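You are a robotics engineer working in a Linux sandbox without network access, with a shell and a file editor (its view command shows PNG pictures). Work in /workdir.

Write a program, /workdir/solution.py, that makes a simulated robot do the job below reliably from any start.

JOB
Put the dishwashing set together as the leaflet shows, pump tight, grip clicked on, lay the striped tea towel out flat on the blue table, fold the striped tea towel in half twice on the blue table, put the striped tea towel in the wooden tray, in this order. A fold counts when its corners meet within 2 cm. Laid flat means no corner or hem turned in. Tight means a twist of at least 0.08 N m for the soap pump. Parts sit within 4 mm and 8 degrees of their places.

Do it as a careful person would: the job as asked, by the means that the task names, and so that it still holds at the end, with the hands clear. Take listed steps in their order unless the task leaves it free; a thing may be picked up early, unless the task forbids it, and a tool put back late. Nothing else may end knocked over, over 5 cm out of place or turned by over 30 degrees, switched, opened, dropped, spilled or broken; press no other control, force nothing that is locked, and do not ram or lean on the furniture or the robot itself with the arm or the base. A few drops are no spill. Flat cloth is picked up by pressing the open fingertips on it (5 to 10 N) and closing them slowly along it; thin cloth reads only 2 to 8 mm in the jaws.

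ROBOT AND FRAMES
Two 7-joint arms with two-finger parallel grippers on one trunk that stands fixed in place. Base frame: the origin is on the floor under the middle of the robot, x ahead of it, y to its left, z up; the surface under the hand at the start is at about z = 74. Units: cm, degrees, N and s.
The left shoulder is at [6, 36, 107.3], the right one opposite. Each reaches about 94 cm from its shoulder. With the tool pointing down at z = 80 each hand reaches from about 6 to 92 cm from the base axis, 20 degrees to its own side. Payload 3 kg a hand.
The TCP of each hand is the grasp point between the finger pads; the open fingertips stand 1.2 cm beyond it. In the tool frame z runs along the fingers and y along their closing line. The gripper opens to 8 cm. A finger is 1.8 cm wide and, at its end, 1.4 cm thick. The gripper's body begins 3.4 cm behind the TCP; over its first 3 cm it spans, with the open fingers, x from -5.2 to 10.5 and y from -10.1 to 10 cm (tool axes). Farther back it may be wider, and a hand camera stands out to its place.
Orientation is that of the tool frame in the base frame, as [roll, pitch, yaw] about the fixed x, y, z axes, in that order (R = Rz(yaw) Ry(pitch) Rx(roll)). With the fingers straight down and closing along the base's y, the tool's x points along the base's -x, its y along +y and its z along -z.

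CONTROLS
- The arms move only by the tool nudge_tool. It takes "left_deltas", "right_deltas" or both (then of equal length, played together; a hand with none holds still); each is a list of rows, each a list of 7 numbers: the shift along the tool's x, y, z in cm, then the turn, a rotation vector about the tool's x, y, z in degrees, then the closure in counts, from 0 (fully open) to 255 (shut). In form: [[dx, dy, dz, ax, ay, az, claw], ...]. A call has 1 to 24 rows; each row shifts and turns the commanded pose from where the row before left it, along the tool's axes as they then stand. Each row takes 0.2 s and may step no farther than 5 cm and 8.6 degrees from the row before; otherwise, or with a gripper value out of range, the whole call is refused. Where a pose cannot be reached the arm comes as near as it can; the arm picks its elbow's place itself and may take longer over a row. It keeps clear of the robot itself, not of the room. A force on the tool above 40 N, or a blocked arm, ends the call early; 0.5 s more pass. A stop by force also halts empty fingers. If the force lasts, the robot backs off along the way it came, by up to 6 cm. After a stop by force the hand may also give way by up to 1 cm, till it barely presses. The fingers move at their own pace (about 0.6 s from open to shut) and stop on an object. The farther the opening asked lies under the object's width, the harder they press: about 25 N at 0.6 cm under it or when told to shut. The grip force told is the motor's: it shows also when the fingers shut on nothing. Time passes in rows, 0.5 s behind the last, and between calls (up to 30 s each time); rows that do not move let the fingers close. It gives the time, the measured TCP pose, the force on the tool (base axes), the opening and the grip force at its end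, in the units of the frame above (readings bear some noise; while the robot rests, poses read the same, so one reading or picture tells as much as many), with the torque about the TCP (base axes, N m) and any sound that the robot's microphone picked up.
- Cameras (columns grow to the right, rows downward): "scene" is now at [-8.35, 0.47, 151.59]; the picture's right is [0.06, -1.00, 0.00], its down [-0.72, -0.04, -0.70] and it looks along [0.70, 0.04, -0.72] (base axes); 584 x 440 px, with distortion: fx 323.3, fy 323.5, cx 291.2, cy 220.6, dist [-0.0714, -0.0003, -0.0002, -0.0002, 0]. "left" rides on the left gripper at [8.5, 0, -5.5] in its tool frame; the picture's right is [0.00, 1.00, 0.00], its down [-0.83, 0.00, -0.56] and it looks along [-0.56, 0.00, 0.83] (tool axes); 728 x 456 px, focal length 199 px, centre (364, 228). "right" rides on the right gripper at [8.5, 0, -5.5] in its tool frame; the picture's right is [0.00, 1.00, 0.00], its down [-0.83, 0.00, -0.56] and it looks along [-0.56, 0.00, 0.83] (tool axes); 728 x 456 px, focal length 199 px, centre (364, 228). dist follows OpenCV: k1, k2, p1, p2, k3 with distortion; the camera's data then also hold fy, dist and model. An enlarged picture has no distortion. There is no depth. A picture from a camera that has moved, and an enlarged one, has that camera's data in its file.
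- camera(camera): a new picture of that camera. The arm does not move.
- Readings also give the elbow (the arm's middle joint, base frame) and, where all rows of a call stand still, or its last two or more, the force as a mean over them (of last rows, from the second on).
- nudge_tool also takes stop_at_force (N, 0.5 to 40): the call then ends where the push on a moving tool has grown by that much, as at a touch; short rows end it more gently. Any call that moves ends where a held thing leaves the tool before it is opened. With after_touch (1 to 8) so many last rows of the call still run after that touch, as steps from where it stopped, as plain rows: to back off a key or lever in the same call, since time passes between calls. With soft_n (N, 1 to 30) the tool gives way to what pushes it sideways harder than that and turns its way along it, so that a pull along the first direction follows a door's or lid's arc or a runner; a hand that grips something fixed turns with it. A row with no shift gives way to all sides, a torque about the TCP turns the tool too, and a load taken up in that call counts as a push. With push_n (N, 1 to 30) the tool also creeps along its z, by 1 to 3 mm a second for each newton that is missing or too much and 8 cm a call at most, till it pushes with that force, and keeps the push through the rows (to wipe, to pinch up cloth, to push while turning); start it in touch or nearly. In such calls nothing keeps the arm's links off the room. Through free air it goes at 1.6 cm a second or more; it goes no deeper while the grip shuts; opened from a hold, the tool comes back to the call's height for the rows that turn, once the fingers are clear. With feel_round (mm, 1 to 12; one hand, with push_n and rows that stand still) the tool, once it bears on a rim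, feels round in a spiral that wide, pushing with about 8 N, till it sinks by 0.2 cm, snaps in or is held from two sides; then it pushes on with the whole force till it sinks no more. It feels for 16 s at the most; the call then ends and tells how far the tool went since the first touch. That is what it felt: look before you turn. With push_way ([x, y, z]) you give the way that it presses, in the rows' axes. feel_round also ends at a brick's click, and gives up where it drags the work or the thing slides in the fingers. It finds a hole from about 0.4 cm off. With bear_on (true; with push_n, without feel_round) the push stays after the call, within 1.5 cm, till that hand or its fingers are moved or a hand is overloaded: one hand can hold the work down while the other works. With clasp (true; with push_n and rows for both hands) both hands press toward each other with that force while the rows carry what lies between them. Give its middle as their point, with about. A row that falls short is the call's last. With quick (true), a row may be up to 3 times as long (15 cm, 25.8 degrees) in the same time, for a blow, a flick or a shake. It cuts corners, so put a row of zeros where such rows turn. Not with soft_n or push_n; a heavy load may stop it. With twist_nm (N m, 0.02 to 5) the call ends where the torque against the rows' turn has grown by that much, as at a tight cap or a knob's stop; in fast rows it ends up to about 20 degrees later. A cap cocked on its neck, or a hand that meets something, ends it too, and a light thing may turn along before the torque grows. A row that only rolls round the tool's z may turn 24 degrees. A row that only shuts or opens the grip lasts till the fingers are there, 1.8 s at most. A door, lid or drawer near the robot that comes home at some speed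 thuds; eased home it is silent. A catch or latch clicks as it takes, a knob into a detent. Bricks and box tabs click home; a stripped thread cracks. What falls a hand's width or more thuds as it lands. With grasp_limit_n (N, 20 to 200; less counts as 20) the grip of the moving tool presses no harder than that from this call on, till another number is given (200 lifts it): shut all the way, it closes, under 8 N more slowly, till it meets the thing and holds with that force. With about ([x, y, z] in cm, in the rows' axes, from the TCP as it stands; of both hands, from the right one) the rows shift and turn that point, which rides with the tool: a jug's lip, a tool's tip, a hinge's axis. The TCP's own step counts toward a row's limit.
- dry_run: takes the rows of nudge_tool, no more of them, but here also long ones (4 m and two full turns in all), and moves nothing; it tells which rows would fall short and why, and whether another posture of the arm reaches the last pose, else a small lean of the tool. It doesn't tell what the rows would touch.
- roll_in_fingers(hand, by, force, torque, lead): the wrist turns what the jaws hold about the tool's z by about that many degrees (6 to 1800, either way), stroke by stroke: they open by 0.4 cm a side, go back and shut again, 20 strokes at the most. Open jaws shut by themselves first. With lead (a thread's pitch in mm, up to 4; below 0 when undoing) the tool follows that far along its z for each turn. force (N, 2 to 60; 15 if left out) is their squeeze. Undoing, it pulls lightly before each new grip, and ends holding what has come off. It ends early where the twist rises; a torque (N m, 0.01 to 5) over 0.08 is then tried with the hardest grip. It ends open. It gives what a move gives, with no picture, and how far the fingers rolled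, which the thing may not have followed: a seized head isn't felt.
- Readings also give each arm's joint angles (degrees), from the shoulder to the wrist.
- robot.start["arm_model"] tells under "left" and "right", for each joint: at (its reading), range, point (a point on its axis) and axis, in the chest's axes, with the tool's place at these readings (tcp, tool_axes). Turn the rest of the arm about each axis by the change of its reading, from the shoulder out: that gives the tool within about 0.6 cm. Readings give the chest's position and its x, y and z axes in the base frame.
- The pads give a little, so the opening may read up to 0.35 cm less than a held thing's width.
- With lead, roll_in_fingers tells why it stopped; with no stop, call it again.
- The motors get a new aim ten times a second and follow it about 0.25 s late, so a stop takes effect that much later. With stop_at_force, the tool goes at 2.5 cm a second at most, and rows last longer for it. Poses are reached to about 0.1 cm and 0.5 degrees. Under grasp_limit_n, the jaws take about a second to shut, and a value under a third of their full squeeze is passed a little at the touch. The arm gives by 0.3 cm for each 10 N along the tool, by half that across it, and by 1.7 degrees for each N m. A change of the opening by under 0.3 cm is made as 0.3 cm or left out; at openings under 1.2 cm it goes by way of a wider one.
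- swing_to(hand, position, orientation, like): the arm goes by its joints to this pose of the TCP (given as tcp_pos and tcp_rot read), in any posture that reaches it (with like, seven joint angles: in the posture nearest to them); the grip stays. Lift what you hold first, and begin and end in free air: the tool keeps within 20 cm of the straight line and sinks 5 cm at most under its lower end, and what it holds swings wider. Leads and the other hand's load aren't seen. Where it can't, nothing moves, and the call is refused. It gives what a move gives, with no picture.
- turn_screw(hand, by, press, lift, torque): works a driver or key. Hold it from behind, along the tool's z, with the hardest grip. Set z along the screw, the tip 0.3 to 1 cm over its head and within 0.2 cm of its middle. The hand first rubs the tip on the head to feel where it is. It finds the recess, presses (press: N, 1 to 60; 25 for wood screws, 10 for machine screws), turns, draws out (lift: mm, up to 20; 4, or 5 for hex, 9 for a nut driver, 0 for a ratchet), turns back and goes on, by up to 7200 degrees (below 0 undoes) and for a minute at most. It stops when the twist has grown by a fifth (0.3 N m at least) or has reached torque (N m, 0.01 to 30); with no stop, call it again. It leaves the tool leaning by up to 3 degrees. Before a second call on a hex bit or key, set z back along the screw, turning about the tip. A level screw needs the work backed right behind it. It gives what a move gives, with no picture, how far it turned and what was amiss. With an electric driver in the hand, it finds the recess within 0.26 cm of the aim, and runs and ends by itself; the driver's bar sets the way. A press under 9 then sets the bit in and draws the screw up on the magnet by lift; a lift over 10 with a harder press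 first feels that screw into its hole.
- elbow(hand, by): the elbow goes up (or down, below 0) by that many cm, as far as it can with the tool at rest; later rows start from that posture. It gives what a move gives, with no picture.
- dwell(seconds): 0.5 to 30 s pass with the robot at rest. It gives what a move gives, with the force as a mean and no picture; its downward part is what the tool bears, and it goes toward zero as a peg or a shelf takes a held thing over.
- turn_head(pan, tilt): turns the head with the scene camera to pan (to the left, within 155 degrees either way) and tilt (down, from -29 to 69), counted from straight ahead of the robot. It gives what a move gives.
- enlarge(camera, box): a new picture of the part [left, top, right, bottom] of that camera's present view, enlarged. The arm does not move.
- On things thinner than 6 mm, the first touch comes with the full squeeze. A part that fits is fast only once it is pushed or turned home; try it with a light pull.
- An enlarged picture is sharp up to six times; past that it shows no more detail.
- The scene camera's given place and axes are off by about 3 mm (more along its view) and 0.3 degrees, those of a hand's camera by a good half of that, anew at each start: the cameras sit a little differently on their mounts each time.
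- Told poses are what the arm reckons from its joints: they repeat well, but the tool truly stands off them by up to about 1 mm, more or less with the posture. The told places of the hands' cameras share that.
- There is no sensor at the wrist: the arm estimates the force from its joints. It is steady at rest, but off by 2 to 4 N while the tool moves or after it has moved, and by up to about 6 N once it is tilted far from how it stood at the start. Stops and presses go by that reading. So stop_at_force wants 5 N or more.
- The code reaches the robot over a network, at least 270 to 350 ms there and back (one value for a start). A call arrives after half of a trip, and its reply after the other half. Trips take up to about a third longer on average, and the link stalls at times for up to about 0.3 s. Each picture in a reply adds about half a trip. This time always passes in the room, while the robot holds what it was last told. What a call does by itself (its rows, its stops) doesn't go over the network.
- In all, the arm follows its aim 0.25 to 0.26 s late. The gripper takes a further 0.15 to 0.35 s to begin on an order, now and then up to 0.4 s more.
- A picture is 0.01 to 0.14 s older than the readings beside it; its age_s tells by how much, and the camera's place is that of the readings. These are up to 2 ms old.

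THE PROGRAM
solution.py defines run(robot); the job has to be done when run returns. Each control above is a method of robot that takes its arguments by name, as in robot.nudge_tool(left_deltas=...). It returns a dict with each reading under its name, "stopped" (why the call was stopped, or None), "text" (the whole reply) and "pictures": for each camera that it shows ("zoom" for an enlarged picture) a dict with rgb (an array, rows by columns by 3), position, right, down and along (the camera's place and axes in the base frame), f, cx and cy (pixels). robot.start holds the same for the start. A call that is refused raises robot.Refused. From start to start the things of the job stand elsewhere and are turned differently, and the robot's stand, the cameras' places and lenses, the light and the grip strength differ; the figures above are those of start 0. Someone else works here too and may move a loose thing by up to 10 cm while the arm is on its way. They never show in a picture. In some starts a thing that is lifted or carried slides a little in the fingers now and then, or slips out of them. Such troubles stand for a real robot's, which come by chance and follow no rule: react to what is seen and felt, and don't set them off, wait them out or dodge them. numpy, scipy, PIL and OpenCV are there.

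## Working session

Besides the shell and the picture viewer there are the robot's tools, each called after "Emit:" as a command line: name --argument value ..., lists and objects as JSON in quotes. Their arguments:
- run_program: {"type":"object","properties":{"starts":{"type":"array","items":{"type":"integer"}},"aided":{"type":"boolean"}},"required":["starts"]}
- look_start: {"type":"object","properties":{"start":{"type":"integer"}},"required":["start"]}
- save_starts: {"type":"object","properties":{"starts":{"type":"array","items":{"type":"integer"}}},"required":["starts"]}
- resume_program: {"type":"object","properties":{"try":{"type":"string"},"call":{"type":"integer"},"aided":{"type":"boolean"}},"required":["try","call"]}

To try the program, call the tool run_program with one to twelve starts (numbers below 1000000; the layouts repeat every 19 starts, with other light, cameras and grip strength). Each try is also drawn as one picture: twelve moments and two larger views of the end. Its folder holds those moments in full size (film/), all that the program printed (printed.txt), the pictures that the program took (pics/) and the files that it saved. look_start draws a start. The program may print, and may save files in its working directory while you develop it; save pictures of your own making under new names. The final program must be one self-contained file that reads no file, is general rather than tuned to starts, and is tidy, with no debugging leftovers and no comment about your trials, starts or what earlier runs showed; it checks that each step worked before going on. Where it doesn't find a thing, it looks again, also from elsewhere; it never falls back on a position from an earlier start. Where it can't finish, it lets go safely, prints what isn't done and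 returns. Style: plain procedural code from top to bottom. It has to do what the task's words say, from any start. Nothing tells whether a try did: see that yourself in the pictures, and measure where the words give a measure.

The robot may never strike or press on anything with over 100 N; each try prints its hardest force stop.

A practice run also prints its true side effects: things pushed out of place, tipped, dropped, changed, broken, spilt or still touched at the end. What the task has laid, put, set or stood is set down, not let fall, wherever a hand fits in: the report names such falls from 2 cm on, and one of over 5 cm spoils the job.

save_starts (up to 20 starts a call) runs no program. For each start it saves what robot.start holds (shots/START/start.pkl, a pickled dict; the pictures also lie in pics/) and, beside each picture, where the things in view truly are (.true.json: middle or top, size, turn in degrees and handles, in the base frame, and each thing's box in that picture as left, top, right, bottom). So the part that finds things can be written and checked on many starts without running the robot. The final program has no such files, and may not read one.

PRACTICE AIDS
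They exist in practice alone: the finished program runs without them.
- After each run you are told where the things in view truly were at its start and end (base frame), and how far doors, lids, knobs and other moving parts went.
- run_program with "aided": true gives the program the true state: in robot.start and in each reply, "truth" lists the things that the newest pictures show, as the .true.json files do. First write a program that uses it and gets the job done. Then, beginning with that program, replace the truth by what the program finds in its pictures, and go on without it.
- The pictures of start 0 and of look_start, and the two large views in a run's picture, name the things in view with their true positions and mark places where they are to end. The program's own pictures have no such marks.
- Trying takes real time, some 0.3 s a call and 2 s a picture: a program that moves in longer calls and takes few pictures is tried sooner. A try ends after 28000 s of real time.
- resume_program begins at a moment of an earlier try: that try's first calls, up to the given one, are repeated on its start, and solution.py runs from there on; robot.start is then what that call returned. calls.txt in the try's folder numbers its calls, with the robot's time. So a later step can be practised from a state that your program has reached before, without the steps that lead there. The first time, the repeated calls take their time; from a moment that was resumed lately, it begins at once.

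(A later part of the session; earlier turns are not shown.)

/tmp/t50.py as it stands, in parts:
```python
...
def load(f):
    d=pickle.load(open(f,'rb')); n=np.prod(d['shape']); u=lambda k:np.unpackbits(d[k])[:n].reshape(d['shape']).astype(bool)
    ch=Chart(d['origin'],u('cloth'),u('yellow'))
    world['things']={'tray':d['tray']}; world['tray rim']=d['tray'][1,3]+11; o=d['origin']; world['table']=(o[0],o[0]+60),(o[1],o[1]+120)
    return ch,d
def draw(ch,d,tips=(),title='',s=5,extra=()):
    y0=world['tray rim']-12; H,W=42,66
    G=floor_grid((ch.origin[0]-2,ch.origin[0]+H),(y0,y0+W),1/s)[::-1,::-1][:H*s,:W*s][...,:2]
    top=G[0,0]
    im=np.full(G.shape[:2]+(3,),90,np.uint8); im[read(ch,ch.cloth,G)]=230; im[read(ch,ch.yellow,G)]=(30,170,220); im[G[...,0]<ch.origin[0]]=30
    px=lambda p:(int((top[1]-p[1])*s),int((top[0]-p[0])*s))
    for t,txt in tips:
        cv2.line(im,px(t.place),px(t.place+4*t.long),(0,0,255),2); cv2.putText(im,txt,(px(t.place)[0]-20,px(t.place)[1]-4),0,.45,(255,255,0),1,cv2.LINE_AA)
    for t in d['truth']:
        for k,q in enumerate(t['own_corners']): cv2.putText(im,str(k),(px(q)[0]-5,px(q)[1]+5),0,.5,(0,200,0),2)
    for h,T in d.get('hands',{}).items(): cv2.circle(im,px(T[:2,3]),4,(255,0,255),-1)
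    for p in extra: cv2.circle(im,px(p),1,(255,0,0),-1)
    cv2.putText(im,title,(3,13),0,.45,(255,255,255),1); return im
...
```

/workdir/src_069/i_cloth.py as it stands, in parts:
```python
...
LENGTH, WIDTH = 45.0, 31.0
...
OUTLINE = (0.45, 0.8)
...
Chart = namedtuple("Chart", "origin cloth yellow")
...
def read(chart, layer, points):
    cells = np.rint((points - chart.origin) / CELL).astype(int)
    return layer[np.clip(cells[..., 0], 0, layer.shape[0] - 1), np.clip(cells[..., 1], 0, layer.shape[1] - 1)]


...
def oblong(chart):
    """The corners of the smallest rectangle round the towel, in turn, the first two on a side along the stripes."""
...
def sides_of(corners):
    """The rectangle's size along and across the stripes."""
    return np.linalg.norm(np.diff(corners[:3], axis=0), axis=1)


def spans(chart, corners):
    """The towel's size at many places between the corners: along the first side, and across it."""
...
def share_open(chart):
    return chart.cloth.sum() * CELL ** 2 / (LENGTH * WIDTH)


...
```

```bash
cd /workdir && for s in 2 3 6 7 11 15 18; do echo "== $s"; awk '/>> fold_along/{f=1} f&&/middle|take|pinch|ridge [012]|released|folded|SETBACK/{print} /flat \[|>> open_out|DONE/{f=0}' runs/069_start$s/log.txt | cut -c1-200; done; echo; sed -n '/ 510\./,$p' runs/069_start17/log.txt | head -20 | cut -c1-260; grep -B14 "^ 510" runs/069_start17/log.txt | head -24| cut -c1-220
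```

```text
== 2
 456.8 middle [59.29 -2.60] -0.11
 456.8 middle [58.61 -20.27] -0.08
 456.8 take right [58.1 -20.3 75.3 87.8 -0.0 -0.0] -0.0 7.0
 470.7 pinch 0.29 [74.9 -2.7 74.3] [43.7 -1.2 74.3] [43.5 -1.5 74.1] [75.2 -2.2 74.1] open 0.46 top 76.1 D 31.71
 483.6 ridge 0 5.35 0.28 z75.54 [74.3 -4.2 74.3] [43.7 -3.4 74.3] [43.5 -3.6 74.1] [74.5 -3.8 74.1] open 0.43 top 81.6 D 31.00
 488.3 ridge 1 2.92 0.28 z75.94 [73.0 -3.6 74.3] [44.9 -2.9 74.3] [44.7 -3.1 74.1] [73.2 -3.1 74.1] open 0.41 top 81.6 D 28.50
 489.8 ridge 2 0.54 0.28 z75.96 [72.6 -3.1 74.3] [45.1 -2.8 74.3] [45.0 -2.8 74.1] [72.9 -2.7 74.1] open 0.4 top 81.6 D 27.90
 513.6 released ('left', 'right') {'wipe': (4.5, 0)} [53.4 13.9 74.1] [52.6 12.7 74.6] [52.4 12.8 74.4] [52.3 13.7 74.1] open 0.26 top 76.7 D 1.53
 533.1 folded [23.4 16.9] [23.6 23.4 23.3 23.1 23.0 22.7 22.7 22.6 22.3 22.1 21.5 21.6] [14.5 15.5 16.3 16.5 16.3 16.7 16.5 16.7 16.5 16.7 16.5 16.5]
 533.1 folded [23.4 16.9] [23.6 23.4 23.3 23.1 23.0 22.7 22.7 22.6 22.3 22.1 21.5 21.6] [14.5 15.5 16.3 16.5 16.3 16.7 16.5 16.7 16.5 16.7 16.5 16.5]
== 3
 895.0 middle [62.65 -2.40] 0.28
 895.0 middle [62.53 -20.49] 0.21
 895.0 take right [62.3 -20.5 75.3 89.6 -0.0 -0.0] -0.0 7.0
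 913.7 pinch 0.73 [46.7 -2.0 74.1] [78.2 -1.2 74.1] [78.5 -1.0 74.3] [47.1 -1.2 74.1] open 0.48 top 76.2 D 31.82
 926.2 ridge 0 5.36 0.7 z75.56 [47.0 -3.5 74.1] [77.8 -2.9 74.1] [78.0 -2.9 74.4] [47.5 -2.6 74.1] open 0.44 top 81.8 D 31.01
 929.5 ridge 1 2.85 0.7 z75.98 [48.0 -3.0 74.1] [77.2 -2.7 74.1] [77.3 -2.6 74.3] [48.6 -2.1 74.1] open 0.43 top 81.8 D 29.30
 930.9 ridge 2 0.42 0.7 z76.06 [49.3 -2.3 74.1] [76.4 -2.2 74.1] [76.4 -2.1 74.3] [50.8 -1.5 74.1] open 0.4 top 81.8 D 27.10
 956.1 released ('left', 'right') {'wipe': (4.5, 0)} [55.3 15.5 74.5] [55.6 15.8 74.2] [56.6 15.9 74.1] [57.4 16.2 74.5] open 0.26 top 75.3 D 2.21
 976.7 folded [23.1 16.9] [22.4 22.4 22.4 22.2 22.6 22.6 22.5 22.8 22.8 23.0 23.2 22.6] [17.0 17.1 16.6 16.6 16.6 16.7 16.4 16.2 16.2 16.5 16.4 16.2]
 998.9 pinch 0.34 [55.2 15.4 74.5] [55.5 15.7 74.2] [56.5 15.8 74.1] [56.9 15.9 74.6] open 0.24 top 77.4 D 1.77
1019.9 released ('right',) {} [75.2 -32.8 75.2] [76.0 -32.8 74.9] [76.6 -33.7 74.6] [75.9 -34.5 75.1] open 0.26 top 77.2 D 1.84
1026.0 folded [23.0 16.8] [22.0 22.0 22.1 22.5 22.5 22.2 22.4 22.7 22.7 22.8 22.8 23.1] [16.7 16.6 16.2 16.1 15.8 15.8 15.6 15.4 14.9 14.8 14.8 14.7]
== 6
 886.4 middle [58.23 -1.96] -0.44
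 886.4 middle [58.23 -19.76] -0.34
 886.4 take right [57.5 -19.8 75.3 90.0 -0.0 -0.0] -0.0 7.0
 905.6 pinch 0.86 [73.6 -0.8 74.1] [42.3 -1.5 74.1] [42.4 -1.6 74.3] [73.3 -0.5 74.1] open 0.46 top 76.6 D 31.31
 918.2 ridge 0 5.36 0.34 z75.56 [72.5 -2.6 74.1] [43.0 -3.1 74.1] [43.2 -3.3 74.3] [72.2 -2.4 74.2] open 0.41 top 82.0 D 29.50
 922.7 ridge 1 2.94 0.34 z76.09 [71.3 -2.0 74.1] [44.1 -2.6 74.1] [44.4 -2.8 74.3] [70.8 -1.7 74.1] open 0.39 top 82.0 D 27.21
 925.0 ridge 2 0.47 0.34 z76.11 [69.2 -0.8 74.1] [45.5 -1.7 74.1] [45.7 -2.0 74.3] [68.7 -0.6 74.2] open 0.36 top 82.0 D 23.72
 950.5 released ('left', 'right') {'wipe': (4.5, 0)} [47.0 15.9 74.3] [46.9 15.0 74.4] [47.8 15.3 74.6] [47.8 15.7 74.1] open 0.25 top 75.2 D 1.18
 969.0 folded [23.2 16.4] [22.4 22.4 22.6 22.8 22.4 22.8 23.0 22.6 23.0 23.2 23.2 23.0] [16.4 16.6 16.4 16.2 16.2 16.2 16.2 16.0 16.2 16.0 16.0 16.0]
 991.4 pinch 0.62 [47.4 15.7 74.3] [47.2 14.8 74.4] [48.2 15.0 74.6] [48.2 15.4 74.1] open 0.24 top 77.4 D 1.20
1012.9 released ('right',) {} [65.4 -32.5 74.8] [64.4 -32.6 75.0] [64.3 -33.7 75.2] [65.7 -33.2 74.7] open 0.24 top 77.6 D 1.68
1019.3 folded [22.0 16.2] [21.0 20.4 20.4 20.5 20.2 20.0 19.8 19.6 19.6 19.6 19.6 19.2] [16.2 16.2 16.1 15.8 15.8 15.9 15.8 15.6 15.7 15.8 14.8 8.0]
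1019.3 folded [22.0 16.2] [21.0 20.4 20.4 20.5 20.2 20.0 19.8 19.6 19.6 19.6 19.6 19.2] [16.2 16.2 16.1 15.8 15.8 15.9 15.8 15.6 15.7 15.8 14.8 8.0]
== 7
 830.1 middle [53.06 7.70] 0.11
 830.1 middle [53.06 -10.10] 0.20
 830.1 take right [52.9 -10.1 75.3 90.0 -0.0 -0.0] -0.0 7.0
 842.9 pinch 0.43 [37.7 9.0 74.5] [67.9 8.5 76.6] [68.6 8.9 74.1] [37.3 8.7 74.4] open 0.47 top 76.6 D 31.30
 854.3 ridge 0 5.46 0.43 z75.53 [38.4 7.7 74.5] [66.8 6.7 76.6] [67.6 7.1 74.1] [38.0 7.3 74.4] open 0.42 top 81.9 D 29.60
 858.8 ridge 1 3.0 0.43 z76.05 [39.8 8.1 74.5] [65.6 7.2 76.6] [66.4 7.6 74.1] [39.4 7.8 74.5] open 0.4 top 81.9 D 27.00
 860.1 ridge 2 0.55 0.43 z76.10 [41.1 8.8 74.5] [63.6 8.1 76.6] [64.4 8.6 74.1] [40.7 8.5 74.4] open 0.37 top 81.9 D 23.70
 887.9 released ('left', 'right') {'wipe': (4.5, 0)} [43.0 26.7 74.8] [42.3 25.9 74.1] [42.0 26.0 74.3] [42.0 26.2 75.0] open 0.27 top 75.9 D 1.32
 906.0 folded [23.8 16.4] [22.8 22.8 22.5 22.7 23.1 23.1 23.2 23.2 23.5 23.7 23.7 23.7] [16.1 16.0 16.0 16.1 16.0 16.0 16.3 16.2 16.2 16.3 16.2 16.2]
 927.5 pinch 0.31 [43.5 26.3 74.9] [42.6 25.7 74.1] [42.4 25.8 74.3] [42.4 26.0 75.1] open 0.24 top 77.0 D 1.35
 948.5 released ('right',) {} [61.1 -25.6 75.5] [61.5 -24.6 74.6] [61.2 -24.4 74.7] [60.9 -24.6 75.8] open 0.26 top 76.5 D 1.45
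 955.1 folded [22.8 15.9] [22.1 22.0 22.2 22.2 22.2 22.2 22.2 22.3 22.6 22.6 22.6 22.8] [16.0 15.8 15.8 15.8 15.8 15.8 15.8 15.6 15.6 15.4 15.2 14.8]
== 11
 669.2 middle [58.77 7.75] -0.56
 669.2 middle [58.42 -10.29] -0.47
 669.2 take right [57.6 -10.3 75.3 88.9 -0.0 -0.0] -0.0 7.0
 689.4 pinch 0.77 [42.6 8.6 74.6] [73.7 8.1 74.3] [74.2 7.6 74.1] [43.0 8.6 74.1] open 0.46 top 76.5 D 31.62
 702.2 ridge 0 5.37 0.37 z75.52 [42.8 6.1 74.5] [73.4 6.4 74.3] [73.9 5.9 74.1] [43.0 6.7 74.1] open 0.42 top 81.8 D 31.10
 707.0 ridge 1 2.93 0.37 z75.87 [43.6 6.5 74.5] [72.4 7.0 74.3] [73.6 6.1 74.1] [43.6 6.9 74.1] open 0.41 top 81.8 D 30.01
 708.3 ridge 2 0.24 0.37 z75.99 [43.9 6.8 74.4] [71.5 7.2 74.3] [73.6 6.1 74.1] [43.6 6.9 74.1] open 0.41 top 81.8 D 30.01
 723.1 ridge 0 5.37 0.37 z75.50 [42.9 5.2 74.4] [72.8 5.6 74.3] [74.1 5.1 74.1] [43.3 6.0 74.1] open 0.4 top 83.3 D 31.20
 728.2 ridge 1 2.71 0.37 z76.02 [43.5 5.5 74.5] [72.2 5.9 74.3] [73.8 5.1 74.1] [43.7 6.1 74.1] open 0.39 top 83.3 D 30.31
 729.7 ridge 2 0.24 0.37 z76.02 [44.0 5.9 74.4] [71.5 6.2 74.3] [73.5 5.2 74.1] [43.7 6.1 74.1] open 0.39 top 83.3 D 29.81
 742.5 ridge 0 5.39 0.37 z75.49 [43.2 4.0 74.4] [72.4 4.9 74.3] [74.0 4.1 74.1] [43.6 4.9 74.1] open 0.37 top 84.8 D 30.80
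 747.2 ridge 1 2.86 0.37 z75.99 [43.9 4.4 74.5] [72.2 5.0 74.3] [73.8 4.1 74.1] [44.0 5.1 74.1] open 0.37 top 84.7 D 29.90
 748.8 ridge 2 0.24 0.37 z76.00 [44.1 4.6 74.4] [71.4 5.3 74.3] [73.6 4.1 74.1] [44.0 5.1 74.1] open 0.37 top 84.7 D 29.62
 754.9 SETBACK the fingers did not get both layers of the towel
 759.8 released ('right',) {} [43.4 2.9 74.4] [72.0 4.0 74.3] [73.8 2.7 74.1] [43.8 4.0 74.1] open 0.36 top 81.2 D 30.40
 764.4 released ('left',) {} [43.4 2.9 74.4] [72.0 4.0 74.3] [73.8 2.7 74.1] [43.8 4.0 74.1] open 0.36 top 81.2 D 30.40
 784.7 folded [23.6 29.7] [7.1 14.1 20.6 23.3 22.3 21.8 20.9 21.7 22.4 16.9 11.5 5.3] [20.8 26.6 28.8 28.0 26.0 24.4 22.8 21.4 19.8 17.9 16.3 14.3]
 784.7 folded [23.6 29.7] [7.1 14.1 20.6 23.3 22.3 21.8 20.9 21.7 22.4 16.9 11.5 5.3] [20.8 26.6 28.8 28.0 26.0 24.4 22.8 21.4 19.8 17.9 16.3 14.3]
== 15
1009.0 middle [58.59 7.67] -0.23
1009.0 middle [58.31 -10.26] -0.34
1009.0 take right [57.6 -10.3 75.3 89.1 -0.0 -0.0] -0.0 7.0
1028.1 pinch 0.7 [74.2 8.9 74.6] [42.7 9.6 74.2] [42.6 9.1 74.1] [74.1 8.3 74.4] open 0.48 top 76.4 D 31.60
1040.2 ridge 0 5.37 0.69 z75.48 [73.4 7.0 74.8] [43.1 8.0 74.2] [43.0 7.5 74.1] [73.3 6.5 74.5] open 0.44 top 81.8 D 30.41
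1044.0 ridge 1 2.85 0.69 z75.91 [72.2 7.6 74.7] [44.4 8.4 74.2] [44.1 8.0 74.1] [72.1 7.0 74.5] open 0.41 top 81.8 D 28.11
1045.4 ridge 2 0.56 0.69 z76.01 [72.0 7.8 74.5] [46.2 8.9 74.2] [45.7 8.3 74.1] [72.0 7.2 74.4] open 0.4 top 81.8 D 26.32
1069.4 released ('left', 'right') {'wipe': (4.5, 0)} [46.5 21.8 74.1] [46.9 21.6 74.5] [46.1 21.3 74.3] [46.2 21.3 74.2] open 0.26 top 75.4 D 0.88
1086.8 folded [22.9 16.3] [22.5 22.2 22.4 22.4 22.2 22.2 22.6 22.6 22.4 22.9 23.0 22.7] [16.2 16.1 16.2 16.2 16.2 16.2 16.3 16.5 16.2 16.2 16.2 16.2]
1108.2 pinch 0.31 [46.6 21.6 74.1] [47.0 21.4 74.5] [46.1 21.2 74.3] [46.2 21.1 74.2] open 0.24 top 77.5 D 0.94
1129.6 released ('right',) {} [65.2 -26.8 74.6] [64.7 -27.6 75.1] [64.5 -26.6 74.8] [64.7 -26.6 74.7] open 0.26 top 77.3 D 1.08
1135.7 folded [22.7 16.0] [21.8 21.4 21.6 21.6 21.6 21.8 21.7 22.0 22.0 22.4 22.6 22.6] [15.9 16.0 15.9 15.7 15.8 15.5 15.5 15.6 15.6 15.1 14.7 14.8]
== 18
 545.9 middle [58.28 -2.18] -0.53
 545.9 middle [58.28 -19.98] -0.11
 545.9 take right [57.8 -20.0 75.3 90.0 -0.0 -0.0] -0.0 7.0
 562.4 pinch 0.45 [74.4 -0.5 74.1] [42.9 -1.6 74.1] [42.3 -1.5 74.2] [73.2 -0.1 74.8] open 0.48 top 76.4 D 32.12
 575.5 ridge 0 5.43 0.45 z75.57 [73.7 -1.6 74.1] [43.6 -3.3 74.1] [43.0 -3.3 74.2] [72.5 -1.1 74.7] open 0.43 top 81.7 D 30.75
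 580.6 ridge 1 2.86 0.45 z76.21 [72.3 -0.9 74.1] [44.9 -2.8 74.1] [44.3 -2.8 74.2] [71.1 -0.5 74.8] open 0.41 top 81.8 D 28.06
 582.1 ridge 2 1.23 0.45 z76.22 [72.3 -0.9 74.1] [45.1 -2.6 74.1] [44.9 -2.2 74.2] [71.1 -0.5 74.8] open 0.41 top 81.8 D 27.43
 605.9 released ('left', 'right') {'wipe': (4.5, 0)} [41.6 4.2 74.2] [44.1 1.8 76.1] [53.0 15.6 74.4] [49.9 16.4 74.1] open 0.32 top 77.7 D 16.51
 625.5 folded [24.3 24.6] [22.4 22.4 22.6 22.6 22.6 22.8 23.6 24.2 21.0 7.6 6.2 5.0] [17.0 17.2 17.2 17.4 17.9 23.6 24.0 22.6 20.0 18.4 18.2 16.8]
 625.5 folded [24.3 24.6] [22.4 22.4 22.6 22.6 22.6 22.8 23.6 24.2 21.0 7.6 6.2 5.0] [17.0 17.2 17.2 17.4 17.9 23.6 24.0 22.6 20.0 18.4 18.2 16.8]

 510.5 REAL 29 min P [20.66 20.66 10.14 10.14] []
 510.5 chart #7 area 0.48 [28.8 -25.1 74.1] [47.3 -15.9 74.1] [30.0 23.0 74.1] [28.4 13.0 74.6] open 0.48 top 78.2 D 48.11
 510.5 flat [2.2 15.1 6.5 13.6] 6.2 4.2
 510.5 >> open_out
 510.5 take right [42.9 -16.4 75.3 115.0 -0.0 0.0] 2.5 5.0
 510.5 take left [26.6 20.6 75.3 -70.0 18.0 -0.0] -2.5 5.0
 529.3 pressed r [42.79 -16.33 75.41 115.00 0.10 -0.20] F[1.1, -1.5, 0.6] T[0.22, 0.23, -0.2] l [26.56 20.67 75.55 -69.80 18.00 -0.30] F[-2.3, -1.5, 15.9] T[0.11, -0.53, -0.13] [28.9 -25.1 74.1] [47.3 -15.9 74.1] [29.9 23.0 74.0] [28.1 12.9 75.3] open 0.48 top
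 532.4 pinch 0.27 0.0 [31.5 -20.3 74.3] [43.0 -18.0 74.1] [25.0 21.2 74.1] [23.9 6.2 47.9] open 0.44 top 76.1 D 43.14
 535.5 take left [26.6 20.6 75.3 -70.0 18.0 -2.2] -2.5 5.0
 537.4    ! nudge_tool stopped in row 4 (right hand): the force on the tool passed its limit at 40 N (the readings are from after the stop); the commande []
 537.4 SETBACK the left hand was stopped on its way: stopped in row 4 (right hand): the force on the tool passed its limit at 40 N (the readings are from after the stop); the commanded pose is now the measured one
 537.4 >> let_go
 543.0 released ('right',) {} [16.6 -27.8 0.6] [11.2 -12.8 4.8] [24.8 -2.2 1.3] [28.6 -31.0 0.6] open 0.26 top 6.8 D 29.06
 547.2 released ('left',) {} [16.6 -27.8 0.6] [11.2 -12.8 4.8] [24.8 -2.2 1.3] [28.6 -31.0 0.6] open 0.26 top 6.8 D 29.06
 547.2 >> see_tray
 555.3 find tray 0.73 e[0.32 -0.48 0.00]
 591.2 SETBACK the towel was not seen
 591.2 >> let_go
 591.2 >> see_tray
 594.6 find tray 0.75 e[0.30 -0.49 -0.00]
 448.8 laid 4 [45.1 -16.7 74.4] [31.2 -24.4 74.1] [28.7 15.6 74.1] [29.2 15.6 75.0] open 0.36 top 79.6 D 40.08
 448.8 covers 10/-0.58
 454.1 released ('right',) {} [44.6 -15.6 74.4] [30.0 -22.0 74.1] [28.7 15.9 74.1] [29.2 16.2 74.9] open 0.36 top 79.4 D 38.22
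 458.5 REAL 25 min P [15.94 15.94 0.99 0.99] [([45.0, -37.0, 75.1], -90.0)]
 458.5 chart #6 area 0.37 [44.6 -15.6 74.4] [30.0 -22.0 74.1] [28.7 16.0 74.1] [29.1 15.9 75.0] open 0.36 top 79.4 D 38.02
 458.5 tip [44.8 -15.8] 0.92
 458.5 take right [40.3 -16.6 75.3 115.0 -0.0 0.0] 2.5 5.0
 469.1    ! nudge_tool stopped in row 4 (right hand): the force on the tool passed its limit at 40 N (the readings are from after the stop); the commande []
 469.1 pressed r [40.36 -16.54 75.37 115.00 -0.10 -0.10] F[-2.5, -1.2, 18.8] T[-0.22, 0.27, 0.04] [44.7 -15.4 74.0] [30.0 -22.0 74.1] [28.7 16.0 74.1] [29.1 15.9 75.0] open 0.36 top 79.4 D 38.02
 472.0 pinch 0.42 [40.6 -17.3 74.1] [30.0 -22.0 74.1] [28.7 16.0 74.1] [29.1 15.9 75.0] open 0.32 top 79.4 D 38.02
 483.7 span 44.0 [-0.8, -3.7, 0.8] [0.2, 3.1, -0.7] [41.2 -26.0 110.1] [39.0 -14.0 90.7] [37.1 20.6 102.5] [41.8 15.6 109.3] open 0.16 top 114.4 D 47.39
 496.2 laid 4 [28.8 -25.4 75.6] [47.3 -15.9 74.1] [30.0 23.0 74.1] [29.3 15.9 74.4] open 0.43 top 79.5 D 48.44
 496.2 covers 12/-0.39
 501.7 released ('left', 'right') {} [28.8 -25.1 74.1] [47.3 -15.9 74.1] [30.0 23.0 74.1] [28.4 13.0 74.6] open 0.48 top 78.2 D 48.11
 510.5 REAL 29 min P [20.66 20.66 10.14 10.14] []
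 510.5 chart #7 area 0.48 [28.8 -25.1 74.1] [47.3 -15.9 74.1] [30.0 23.0 74.1] [28.4 13.0 74.6] open 0.48 top 78.2 D 48.11
 510.5 flat [2.2 15.1 6.5 13.6] 6.2 4.2
 510.5 >> open_out
 510.5 take right [42.9 -16.4 75.3 115.0 -0.0 0.0] 2.5 5.0
 510.5 take left [26.6 20.6 75.3 -70.0 18.0 -0.0] -2.5 5.0
```

```bash
cd /workdir; grep -h -A3 "^ 66[2-4]\." runs/069_start9/log.txt | cut -c1-230 | head -8; grep -h "SETBACK" runs/069_start*/log.txt | cut -c9-150 | sort | uniq -c | sort -rn; python - <<'E'
import re,glob
for f in sorted(glob.glob('runs/06[3-9]_start*/log.txt')):
    L=open(f).read().split('\n'); r=None
    for l in L:
        if ' ridge 2 ' in l: r=l.split()[3:5]; lay=[]
        if r and ' layers ' in l: lay.append(l.split()[4]+'/'+l.split()[5])
        if r and 'released' in l:
            if 'wipe' in l: print(f[5:17],r,lay,l.split(' D ')[1])
            r=None
E
./ch.sh 069 7,14,18,9 0 14 15 0.36 >/dev/null 2>&1; sed -n 1,200p src/d_motion.py | grep -n "def " ; cat src/f_atowel.py
```

```text
 662.2 pinch 0.68 0.25 [73.8 -6.4 74.1] [42.0 -6.1 74.1] [42.2 -46.4 74.2] [73.5 -46.6 75.1] open 0.91 top 75.9 D 51.32
 663.6    ! nudge_tool stopped in row 3 (right hand): the held thing left the tool; the commanded pose is now the measured one []
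 663.6 SETBACK the towel slipped or was held fast: stopped in row 3 (right hand): the held thing left the tool; the commanded pose is now the measured one
 663.6 >> let_go
 668.5 released ('right',) {} [73.8 -6.3 74.1] [42.0 -5.9 74.1] [42.2 -46.2 74.2] [73.2 -46.4 75.1] open 0.88 top 78.0 D 51.13
 673.1 released ('left',) {} [73.8 -6.3 74.1] [42.0 -5.9 74.1] [42.2 -46.2 74.2] [73.2 -46.4 75.1] open 0.88 top 77.2 D 51.13
 673.1 >> see_tray
     13 ETBACK the towel was not seen
      4 ETBACK the towel slipped or was held fast: stopped in row 3 (right hand): the held thing left the tool; the commanded pose is now the measured
      3 ETBACK the left hand cannot get at the towel
      1 ETBACK the towel slipped or was held fast: stopped in row 4 (right hand): the held thing left the tool; the commanded pose is now the measured
      1 ETBACK the towel slipped or was held fast: stopped in row 4 (left hand): the held thing left the tool; the commanded pose is now the measured 
      1 ETBACK the towel slipped or was held fast: stopped in row 3 (left hand): the held thing left the tool; the commanded pose is now the measured 
      1 ETBACK the towel slipped or was held fast: None
      1 ETBACK the left hand was stopped on its way: stopped in row 4 (right hand): the force on the tool passed its limit at 40 N (the readings are f
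      1 ETBACK the left hand fell short
      1 ETBACK the fingers did not get both layers of the towel
      1 ETBACK a move was refused: it found no way there; nothing moved
066_start38/ ['0.48', '0.7'] ['0.48/0.7', '0.48/0.7', '0.48/0.7', '0.48/0.7', '0.48/0.7', '0.48/0.7', '0.51/0.7'] 2.46
066_start51/ ['0.42', '0.29'] ['0.42/0.29', '0.42/0.29', '0.42/0.29', '0.42/0.29', '0.43/0.3', '0.43/0.3', '0.43/0.3'] 2.84
067_start61/ ['0.56', '0.42'] ['0.56/0.42', '0.56/0.42', '0.56/0.42', '0.56/0.42', '0.56/0.42', '0.56/0.42', '0.59/0.5'] 1.71
067_start62/ ['0.49', '0.4'] ['0.43/0.4', '0.43/0.4', '0.43/0.4', '0.43/0.4', '0.43/0.4', '0.43/0.4', '0.45/0.41'] 1.42
067_start63/ ['0.6', '0.48'] ['0.32/0.48', '0.32/0.48', '0.32/0.48', '0.32/0.48', '0.32/0.48', '0.32/0.48', '0.32/0.56'] 3.60
067_start68/ ['0.6', '0.49'] ['0.6/0.49', '0.6/0.49', '0.6/0.49', '0.6/0.49', '0.62/0.49', '0.6/0.49', '0.68/0.52'] 1.58
068_start0/l ['0.44', '0.48'] ['0.42/0.48', '0.42/0.48', '0.42/0.48', '0.42/0.48', '0.42/0.48', '0.42/0.48', '0.44/0.48'] 3.27
068_start1/l ['0.59', '0.78'] ['0.55/0.78', '0.55/0.78', '0.55/0.74', '0.55/0.74', '0.55/0.74', '0.55/0.74', '0.55/0.74'] 1.10
068_start13/ ['0.3', '0.48'] ['0.3/0.48', '0.3/0.48', '0.3/0.48', '0.3/0.48', '0.3/0.48', '0.3/0.48', '0.3/0.57'] 1.89
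068_start13/ ['0.45', '0.39'] ['0.39/0.39', '0.39/0.39', '0.39/0.39', '0.39/0.39', '0.39/0.39', '0.39/0.39', '0.57/0.48'] 1.99
069_start15/ ['0.56', '0.69'] ['0.55/0.69', '0.55/0.68', '0.55/0.68', '0.55/0.68', '0.55/0.69', '0.55/0.68', '0.66/0.7'] 0.88
069_start18/ ['1.23', '0.45'] ['1.23/0.45', '1.23/0.45', '1.23/0.45', '1.23/0.45', '1.23/0.45', '1.23/0.45', '1.23/0.45'] 16.51
069_start2/l ['0.54', '0.28'] ['0.54/0.28', '0.54/0.28', '0.54/0.29', '0.54/0.28', '0.54/0.29', '0.54/0.29', '0.6/0.34'] 1.53
069_start3/l ['0.42', '0.7'] ['0.41/0.7', '0.41/0.7', '0.41/0.69', '0.41/0.69', '0.42/0.7', '0.42/0.7', '0.49/0.71'] 2.21
069_start6/l ['0.47', '0.34'] ['0.47/0.34', '0.47/0.34', '0.47/0.34', '0.47/0.34', '0.47/0.34', '0.47/0.34', '0.49/0.42'] 1.18
069_start7/l ['0.55', '0.43'] ['0.55/0.43', '0.55/0.43', '0.55/0.43', '0.55/0.43', '0.55/0.43', '0.55/0.43', '0.55/0.43'] 1.32
13:def command(name, **arguments):
24:def tool(hand):
30:def opening(hand):
34:def raised(frame, height):
38:def wrist_turn(hand, frame):
43:def arm_stretch(hand, frame):
49:def pose_numbers(hand, frame):
56:def between(hand, start, goal, step=4.5, count=None):
64:def through(hand, goals, step=4.5):
70:def rows_for(hand, poses):
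75:def play(paths, **options):
87:def move(hand, *goals, step=4.5, **options):
91:def claw_for(width):
95:def set_fingers(hand, width, **options):
101:def trial_shortfall(stops):
def towel_heap(view):
    """Points over the crumpled towel, for the hands to keep clear of."""
    grid = floor_grid(*world["table"], 1.0)
    yellow = sample(likeness(view, "yellow"), project(view, grid + [0, 0, 2]), cv2.BORDER_CONSTANT) > 0.5
    labels, count = ndimage.label(ndimage.binary_dilation(yellow, iterations=2))
    heap = labels == 1 + np.bincount(labels[yellow], minlength=count + 2)[1:].argmax()
    depth = ndimage.distance_transform_edt(heap)[heap]
    return np.concatenate([grid[heap] + np.outer(share * np.minimum(depth * 1.5, 7), [0, 0, 1]) for share in (0.5, 1)])
```

```bash
cd /workdir && cat /tmp/t50.py | head -20; cat > /tmp/t62.py <<'E'
exec(open('/tmp/t50.py').read())
import glob,pickle
def ld(f):
    d=pickle.load(open(f,'rb')); n=np.prod(d['shape']); u=lambda k:np.unpackbits(d[k])[:n].reshape(d['shape']).astype(bool)
    return Chart(d['origin'],u('cloth'),u('yellow')),d
out=[]
for f in sorted(glob.glob('/workdir/runs/06[5-9]_start*/chart*.pkl')):
    ch,d=ld(f)
    if not d['truth']: continue
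    c=np.array(d['truth'][0]['own_corners']); dd=np.linalg.norm(c[:,None]-c,axis=2); D=dd.max(); P=max(dd[0,3],dd[1,2])
    a=share_open(ch)
    if a<.31 and D<7: w=WIDTH/2; e=D
    elif .48<a<.6 and P<6: w=WIDTH; e=P
    else: continue
    cs=oblong(ch); size=np.array([LENGTH/2,w])+OUTLINE; m=np.sort(spans(ch,cs))[:,1:-1]-size[:,None]
    intray=abs(c[:,1].mean()-d['tray'][1,3])<14
    out.append((w,intray,e,'%s w%.0f %s err %.2f  len %.1f..%.1f wid %.1f..%.1f sides %s'%(f[14:].replace('_start','/').replace('chart','').replace('.pkl',''),w,'tray' if intray else '',e,m[0].min(),m[0].max(),m[1].min(),m[1].max(),np.round(sides_of(cs)-size,1))))
for o in sorted(out): print(o[3])
E
python /tmp/t62.py
```

```text
import sys,pickle,glob,re,os,numpy as np,cv2
sys.path.insert(0,'/workdir'); os.makedirs('/tmp/mk',exist_ok=True); os.chdir('/tmp/mk')
src=''.join(open(f).read() for f in sorted(glob.glob('/workdir/src/[a-l]_*.py')))
g=globals(); exec(compile(src,'src','exec'),g)
def note(*a): pass
def fmt(a,n=2): return '['+' '.join('%.*f'%(n,x) for x in np.ravel(a))+']'
def load(f):
    d=pickle.load(open(f,'rb')); n=np.prod(d['shape']); u=lambda k:np.unpackbits(d[k])[:n].reshape(d['shape']).astype(bool)
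    ch=Chart(d['origin'],u('cloth'),u('yellow'))
    world['things']={'tray':d['tray']}; world['tray rim']=d['tray'][1,3]+11; o=d['origin']; world['table']=(o[0],o[0]+60),(o[1],o[1]+120)
    return ch,d
def draw(ch,d,tips=(),title='',s=5,extra=()):
    y0=world['tray rim']-12; H,W=42,66
    G=floor_grid((ch.origin[0]-2,ch.origin[0]+H),(y0,y0+W),1/s)[::-1,::-1][:H*s,:W*s][...,:2]
    top=G[0,0]
    im=np.full(G.shape[:2]+(3,),90,np.uint8); im[read(ch,ch.cloth,G)]=230; im[read(ch,ch.yellow,G)]=(30,170,220); im[G[...,0]<ch.origin[0]]=30
    px=lambda p:(int((top[1]-p[1])*s),int((top[0]-p[0])*s))
    for t,txt in tips:
        cv2.line(im,px(t.place),px(t.place+4*t.long),(0,0,255),2); cv2.putText(im,txt,(px(t.place)[0]-20,px(t.place)[1]-4),0,.45,(255,255,0),1,cv2.LINE_AA)
    for t in d['truth']:
069/15/15 w16  err 0.88  len -0.7..-0.0 wid -0.1..0.0 sides [-0.  0.]
068/1/23 w16  err 1.10  len -0.2..0.4 wid -0.4..0.1 sides [0.6 0.1]
069/6/14 w16  err 1.18  len -0.5..0.3 wid -0.3..0.1 sides [0.2 0.1]
069/7/14 w16  err 1.32  len -0.2..0.8 wid -0.3..0.0 sides [0.9 0.1]
067/62/09 w16  err 1.42  len -0.7..-0.0 wid -0.1..0.2 sides [0.1 0.2]
069/2/05 w16  err 1.53  len -1.3..0.5 wid -0.8..0.4 sides [0.5 0.6]
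067/61/07 w16  err 1.71  len -0.1..0.3 wid -0.1..0.3 sides [0.2 0.1]
068/13/08 w16  err 1.89  len 0.1..0.6 wid -0.1..0.4 sides [0.6 0.4]
068/13/22 w16  err 1.99  len -0.3..0.1 wid -0.1..0.7 sides [0.  0.9]
069/3/13 w16  err 2.21  len -0.5..0.1 wid -0.1..0.7 sides [0.1 0.6]
066/38/12 w16  err 2.46  len -0.5..0.2 wid -0.1..-0.1 sides [ 0.3 -0.1]
066/51/05 w16  err 2.84  len -0.5..0.4 wid -0.5..0.4 sides [0.5 0.4]
068/0/10 w16  err 3.27  len -0.5..-0.1 wid 0.1..1.1 sides [-0.   1.4]
067/63/10 w16  err 3.60  len -0.7..0.9 wid -0.1..1.1 sides [0.8 1.1]
068/0/12 w16  err 5.01  len -13.0..-8.3 wid -2.5..1.2 sides [-8.1  1.7]
068/0/11 w16  err 5.60  len -4.1..2.5 wid -4.4..1.5 sides [3.5 1.5]
068/5/11 w16  err 6.60  len -5.4..1.6 wid -7.0..-1.3 sides [ 2.2 -0.8]
069/15/16 w16 tray err 1.08  len -1.3..-0.3 wid -1.5..-0.4 sides [-0.2 -0.3]
069/15/17 w16 tray err 1.08  len -5.0..0.3 wid -4.6..0.2 sides [0.6 0.3]
068/13/23 w16 tray err 1.36  len -1.6..-0.1 wid -1.1..0.2 sides [-0.   0.3]
068/13/24 w16 tray err 1.36  len -5.9..0.4 wid -5.0..0.2 sides [0.5 0.2]
069/7/15 w16 tray err 1.45  len -0.8..-0.3 wid -1.1..-0.5 sides [-0.2 -0.4]
069/7/16 w16 tray err 1.45  len -8.3..0.3 wid -5.3..0.3 sides [0.4 0.4]
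067/61/08 w16 tray err 1.53  len -0.9..-0.5 wid -0.3..0.4 sides [-0.4  0.4]
069/6/15 w16 tray err 1.68  len -3.3..-2.4 wid -1.5..-0.1 sides [-1.  -0.1]
068/13/09 w16 tray err 1.81  len -0.7..-0.3 wid -0.5..0.3 sides [0.  0.1]
068/13/10 w16 tray err 1.81  len -7.7..-0.1 wid -5.3..0.9 sides [0.4 1.1]
067/62/10 w16 tray err 1.82  len -0.5..0.2 wid -1.4..-0.1 sides [0.5 0.2]
069/3/14 w16 tray err 1.84  len -0.9..-0.1 wid -1.5..0.3 sides [0.1 0.5]
069/3/15 w16 tray err 1.84  len -7.2..0.8 wid -5.8..0.9 sides [0.8 1. ]
066/38/13 w16 tray err 2.96  len -2.7..-1.4 wid -1.0..-0.1 sides [-1.  -0.1]
066/51/06 w16 tray err 3.57  len -0.7..1.4 wid -2.5..-0.3 sides [ 1.8 -0.2]
069/6/13 w31  err 0.36  len -0.3..0.5 wid 0.0..0.2 sides [0.3 0.2]
069/2/04 w31  err 0.41  len -0.7..-0.1 wid 0.0..0.2 sides [0.1 0.3]
067/61/06 w31  err 0.49  len -0.3..0.3 wid -0.4..0.2 sides [0.3 0.4]
068/3/16 w31  err 0.58  len 0.3..0.5 wid -0.2..0.2 sides [0.6 0.4]
068/13/21 w31  err 0.72  len 0.1..0.3 wid 0.2..0.4 sides [0.3 0.6]
069/11/07 w31  err 0.75  len 0.1..0.5 wid 0.2..0.4 sides [0.5 1.4]
067/72/15 w31  err 0.81  len -0.3..0.1 wid 0.2..0.4 sides [0.3 0.6]
069/15/14 w31  err 0.83  len -0.1..0.5 wid 0.0..0.4 sides [0.4 0.6]
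069/14/13 w31  err 0.86  len -0.3..0.5 wid -2.6..0.0 sides [0.3 1. ]
068/0/09 w31  err 0.87  len -0.3..0.1 wid 0.0..0.0 sides [0.3 0.1]
067/62/08 w31  err 0.95  len -0.1..0.3 wid 0.0..0.2 sides [0.4 0.4]
066/41/06 w31  err 0.98  len -0.1..0.3 wid -0.2..0.2 sides [0.3 0.6]
069/3/12 w31  err 1.03  len 0.1..0.5 wid 0.0..0.2 sides [0.5 0.4]
068/13/07 w31  err 1.12  len -0.1..0.3 wid 0.0..0.2 sides [0.2 0.8]
066/51/04 w31  err 1.30  len -0.7..-0.0 wid -0.3..0.2 sides [-0.   0.9]
069/18/06 w31  err 1.40  len -0.1..0.3 wid 0.2..0.8 sides [0.2 0.8]
068/1/22 w31  err 1.68  len -0.3..0.1 wid 0.0..0.2 sides [0.4 0.2]
069/9/15 w31  err 2.15  len -0.5..0.4 wid 0.1..2.1 sides [1.2 2.8]
069/7/13 w31  err 2.60  len -0.3..0.3 wid 0.0..0.2 sides [0.3 0.4]
069/8/07 w31  err 2.91  len -0.5..-0.1 wid 0.0..1.4 sides [0.  1.6]
067/68/15 w31  err 3.01  len -0.1..0.3 wid 0.0..0.2 sides [0.2 0.8]
069/2/08 w31  err 3.03  len -0.3..0.1 wid 0.0..1.2 sides [0.2 1.7]
069/12/13 w31  err 3.13  len 0.1..0.5 wid -1.2..0.0 sides [0.4 0.4]
067/63/09 w31  err 3.26  len -0.1..0.3 wid 0.2..0.4 sides [0.  0.4]
067/68/09 w31  err 3.32  len -0.7..0.1 wid 0.0..1.8 sides [0.1 1.7]
067/75/11 w31  err 3.83  len -0.7..0.1 wid 0.3..2.2 sides [0.7 2.2]
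069/3/06 w31  err 3.91  len 1.5..1.9 wid -0.2..0.2 sides [2.1 0. ]
069/6/04 w31  err 4.45  len -0.1..0.9 wid 0.0..1.4 sides [1.6 1.8]
066/38/11 w31  err 5.83  len -0.2..0.4 wid 0.0..0.4 sides [0.5 0.6]
```

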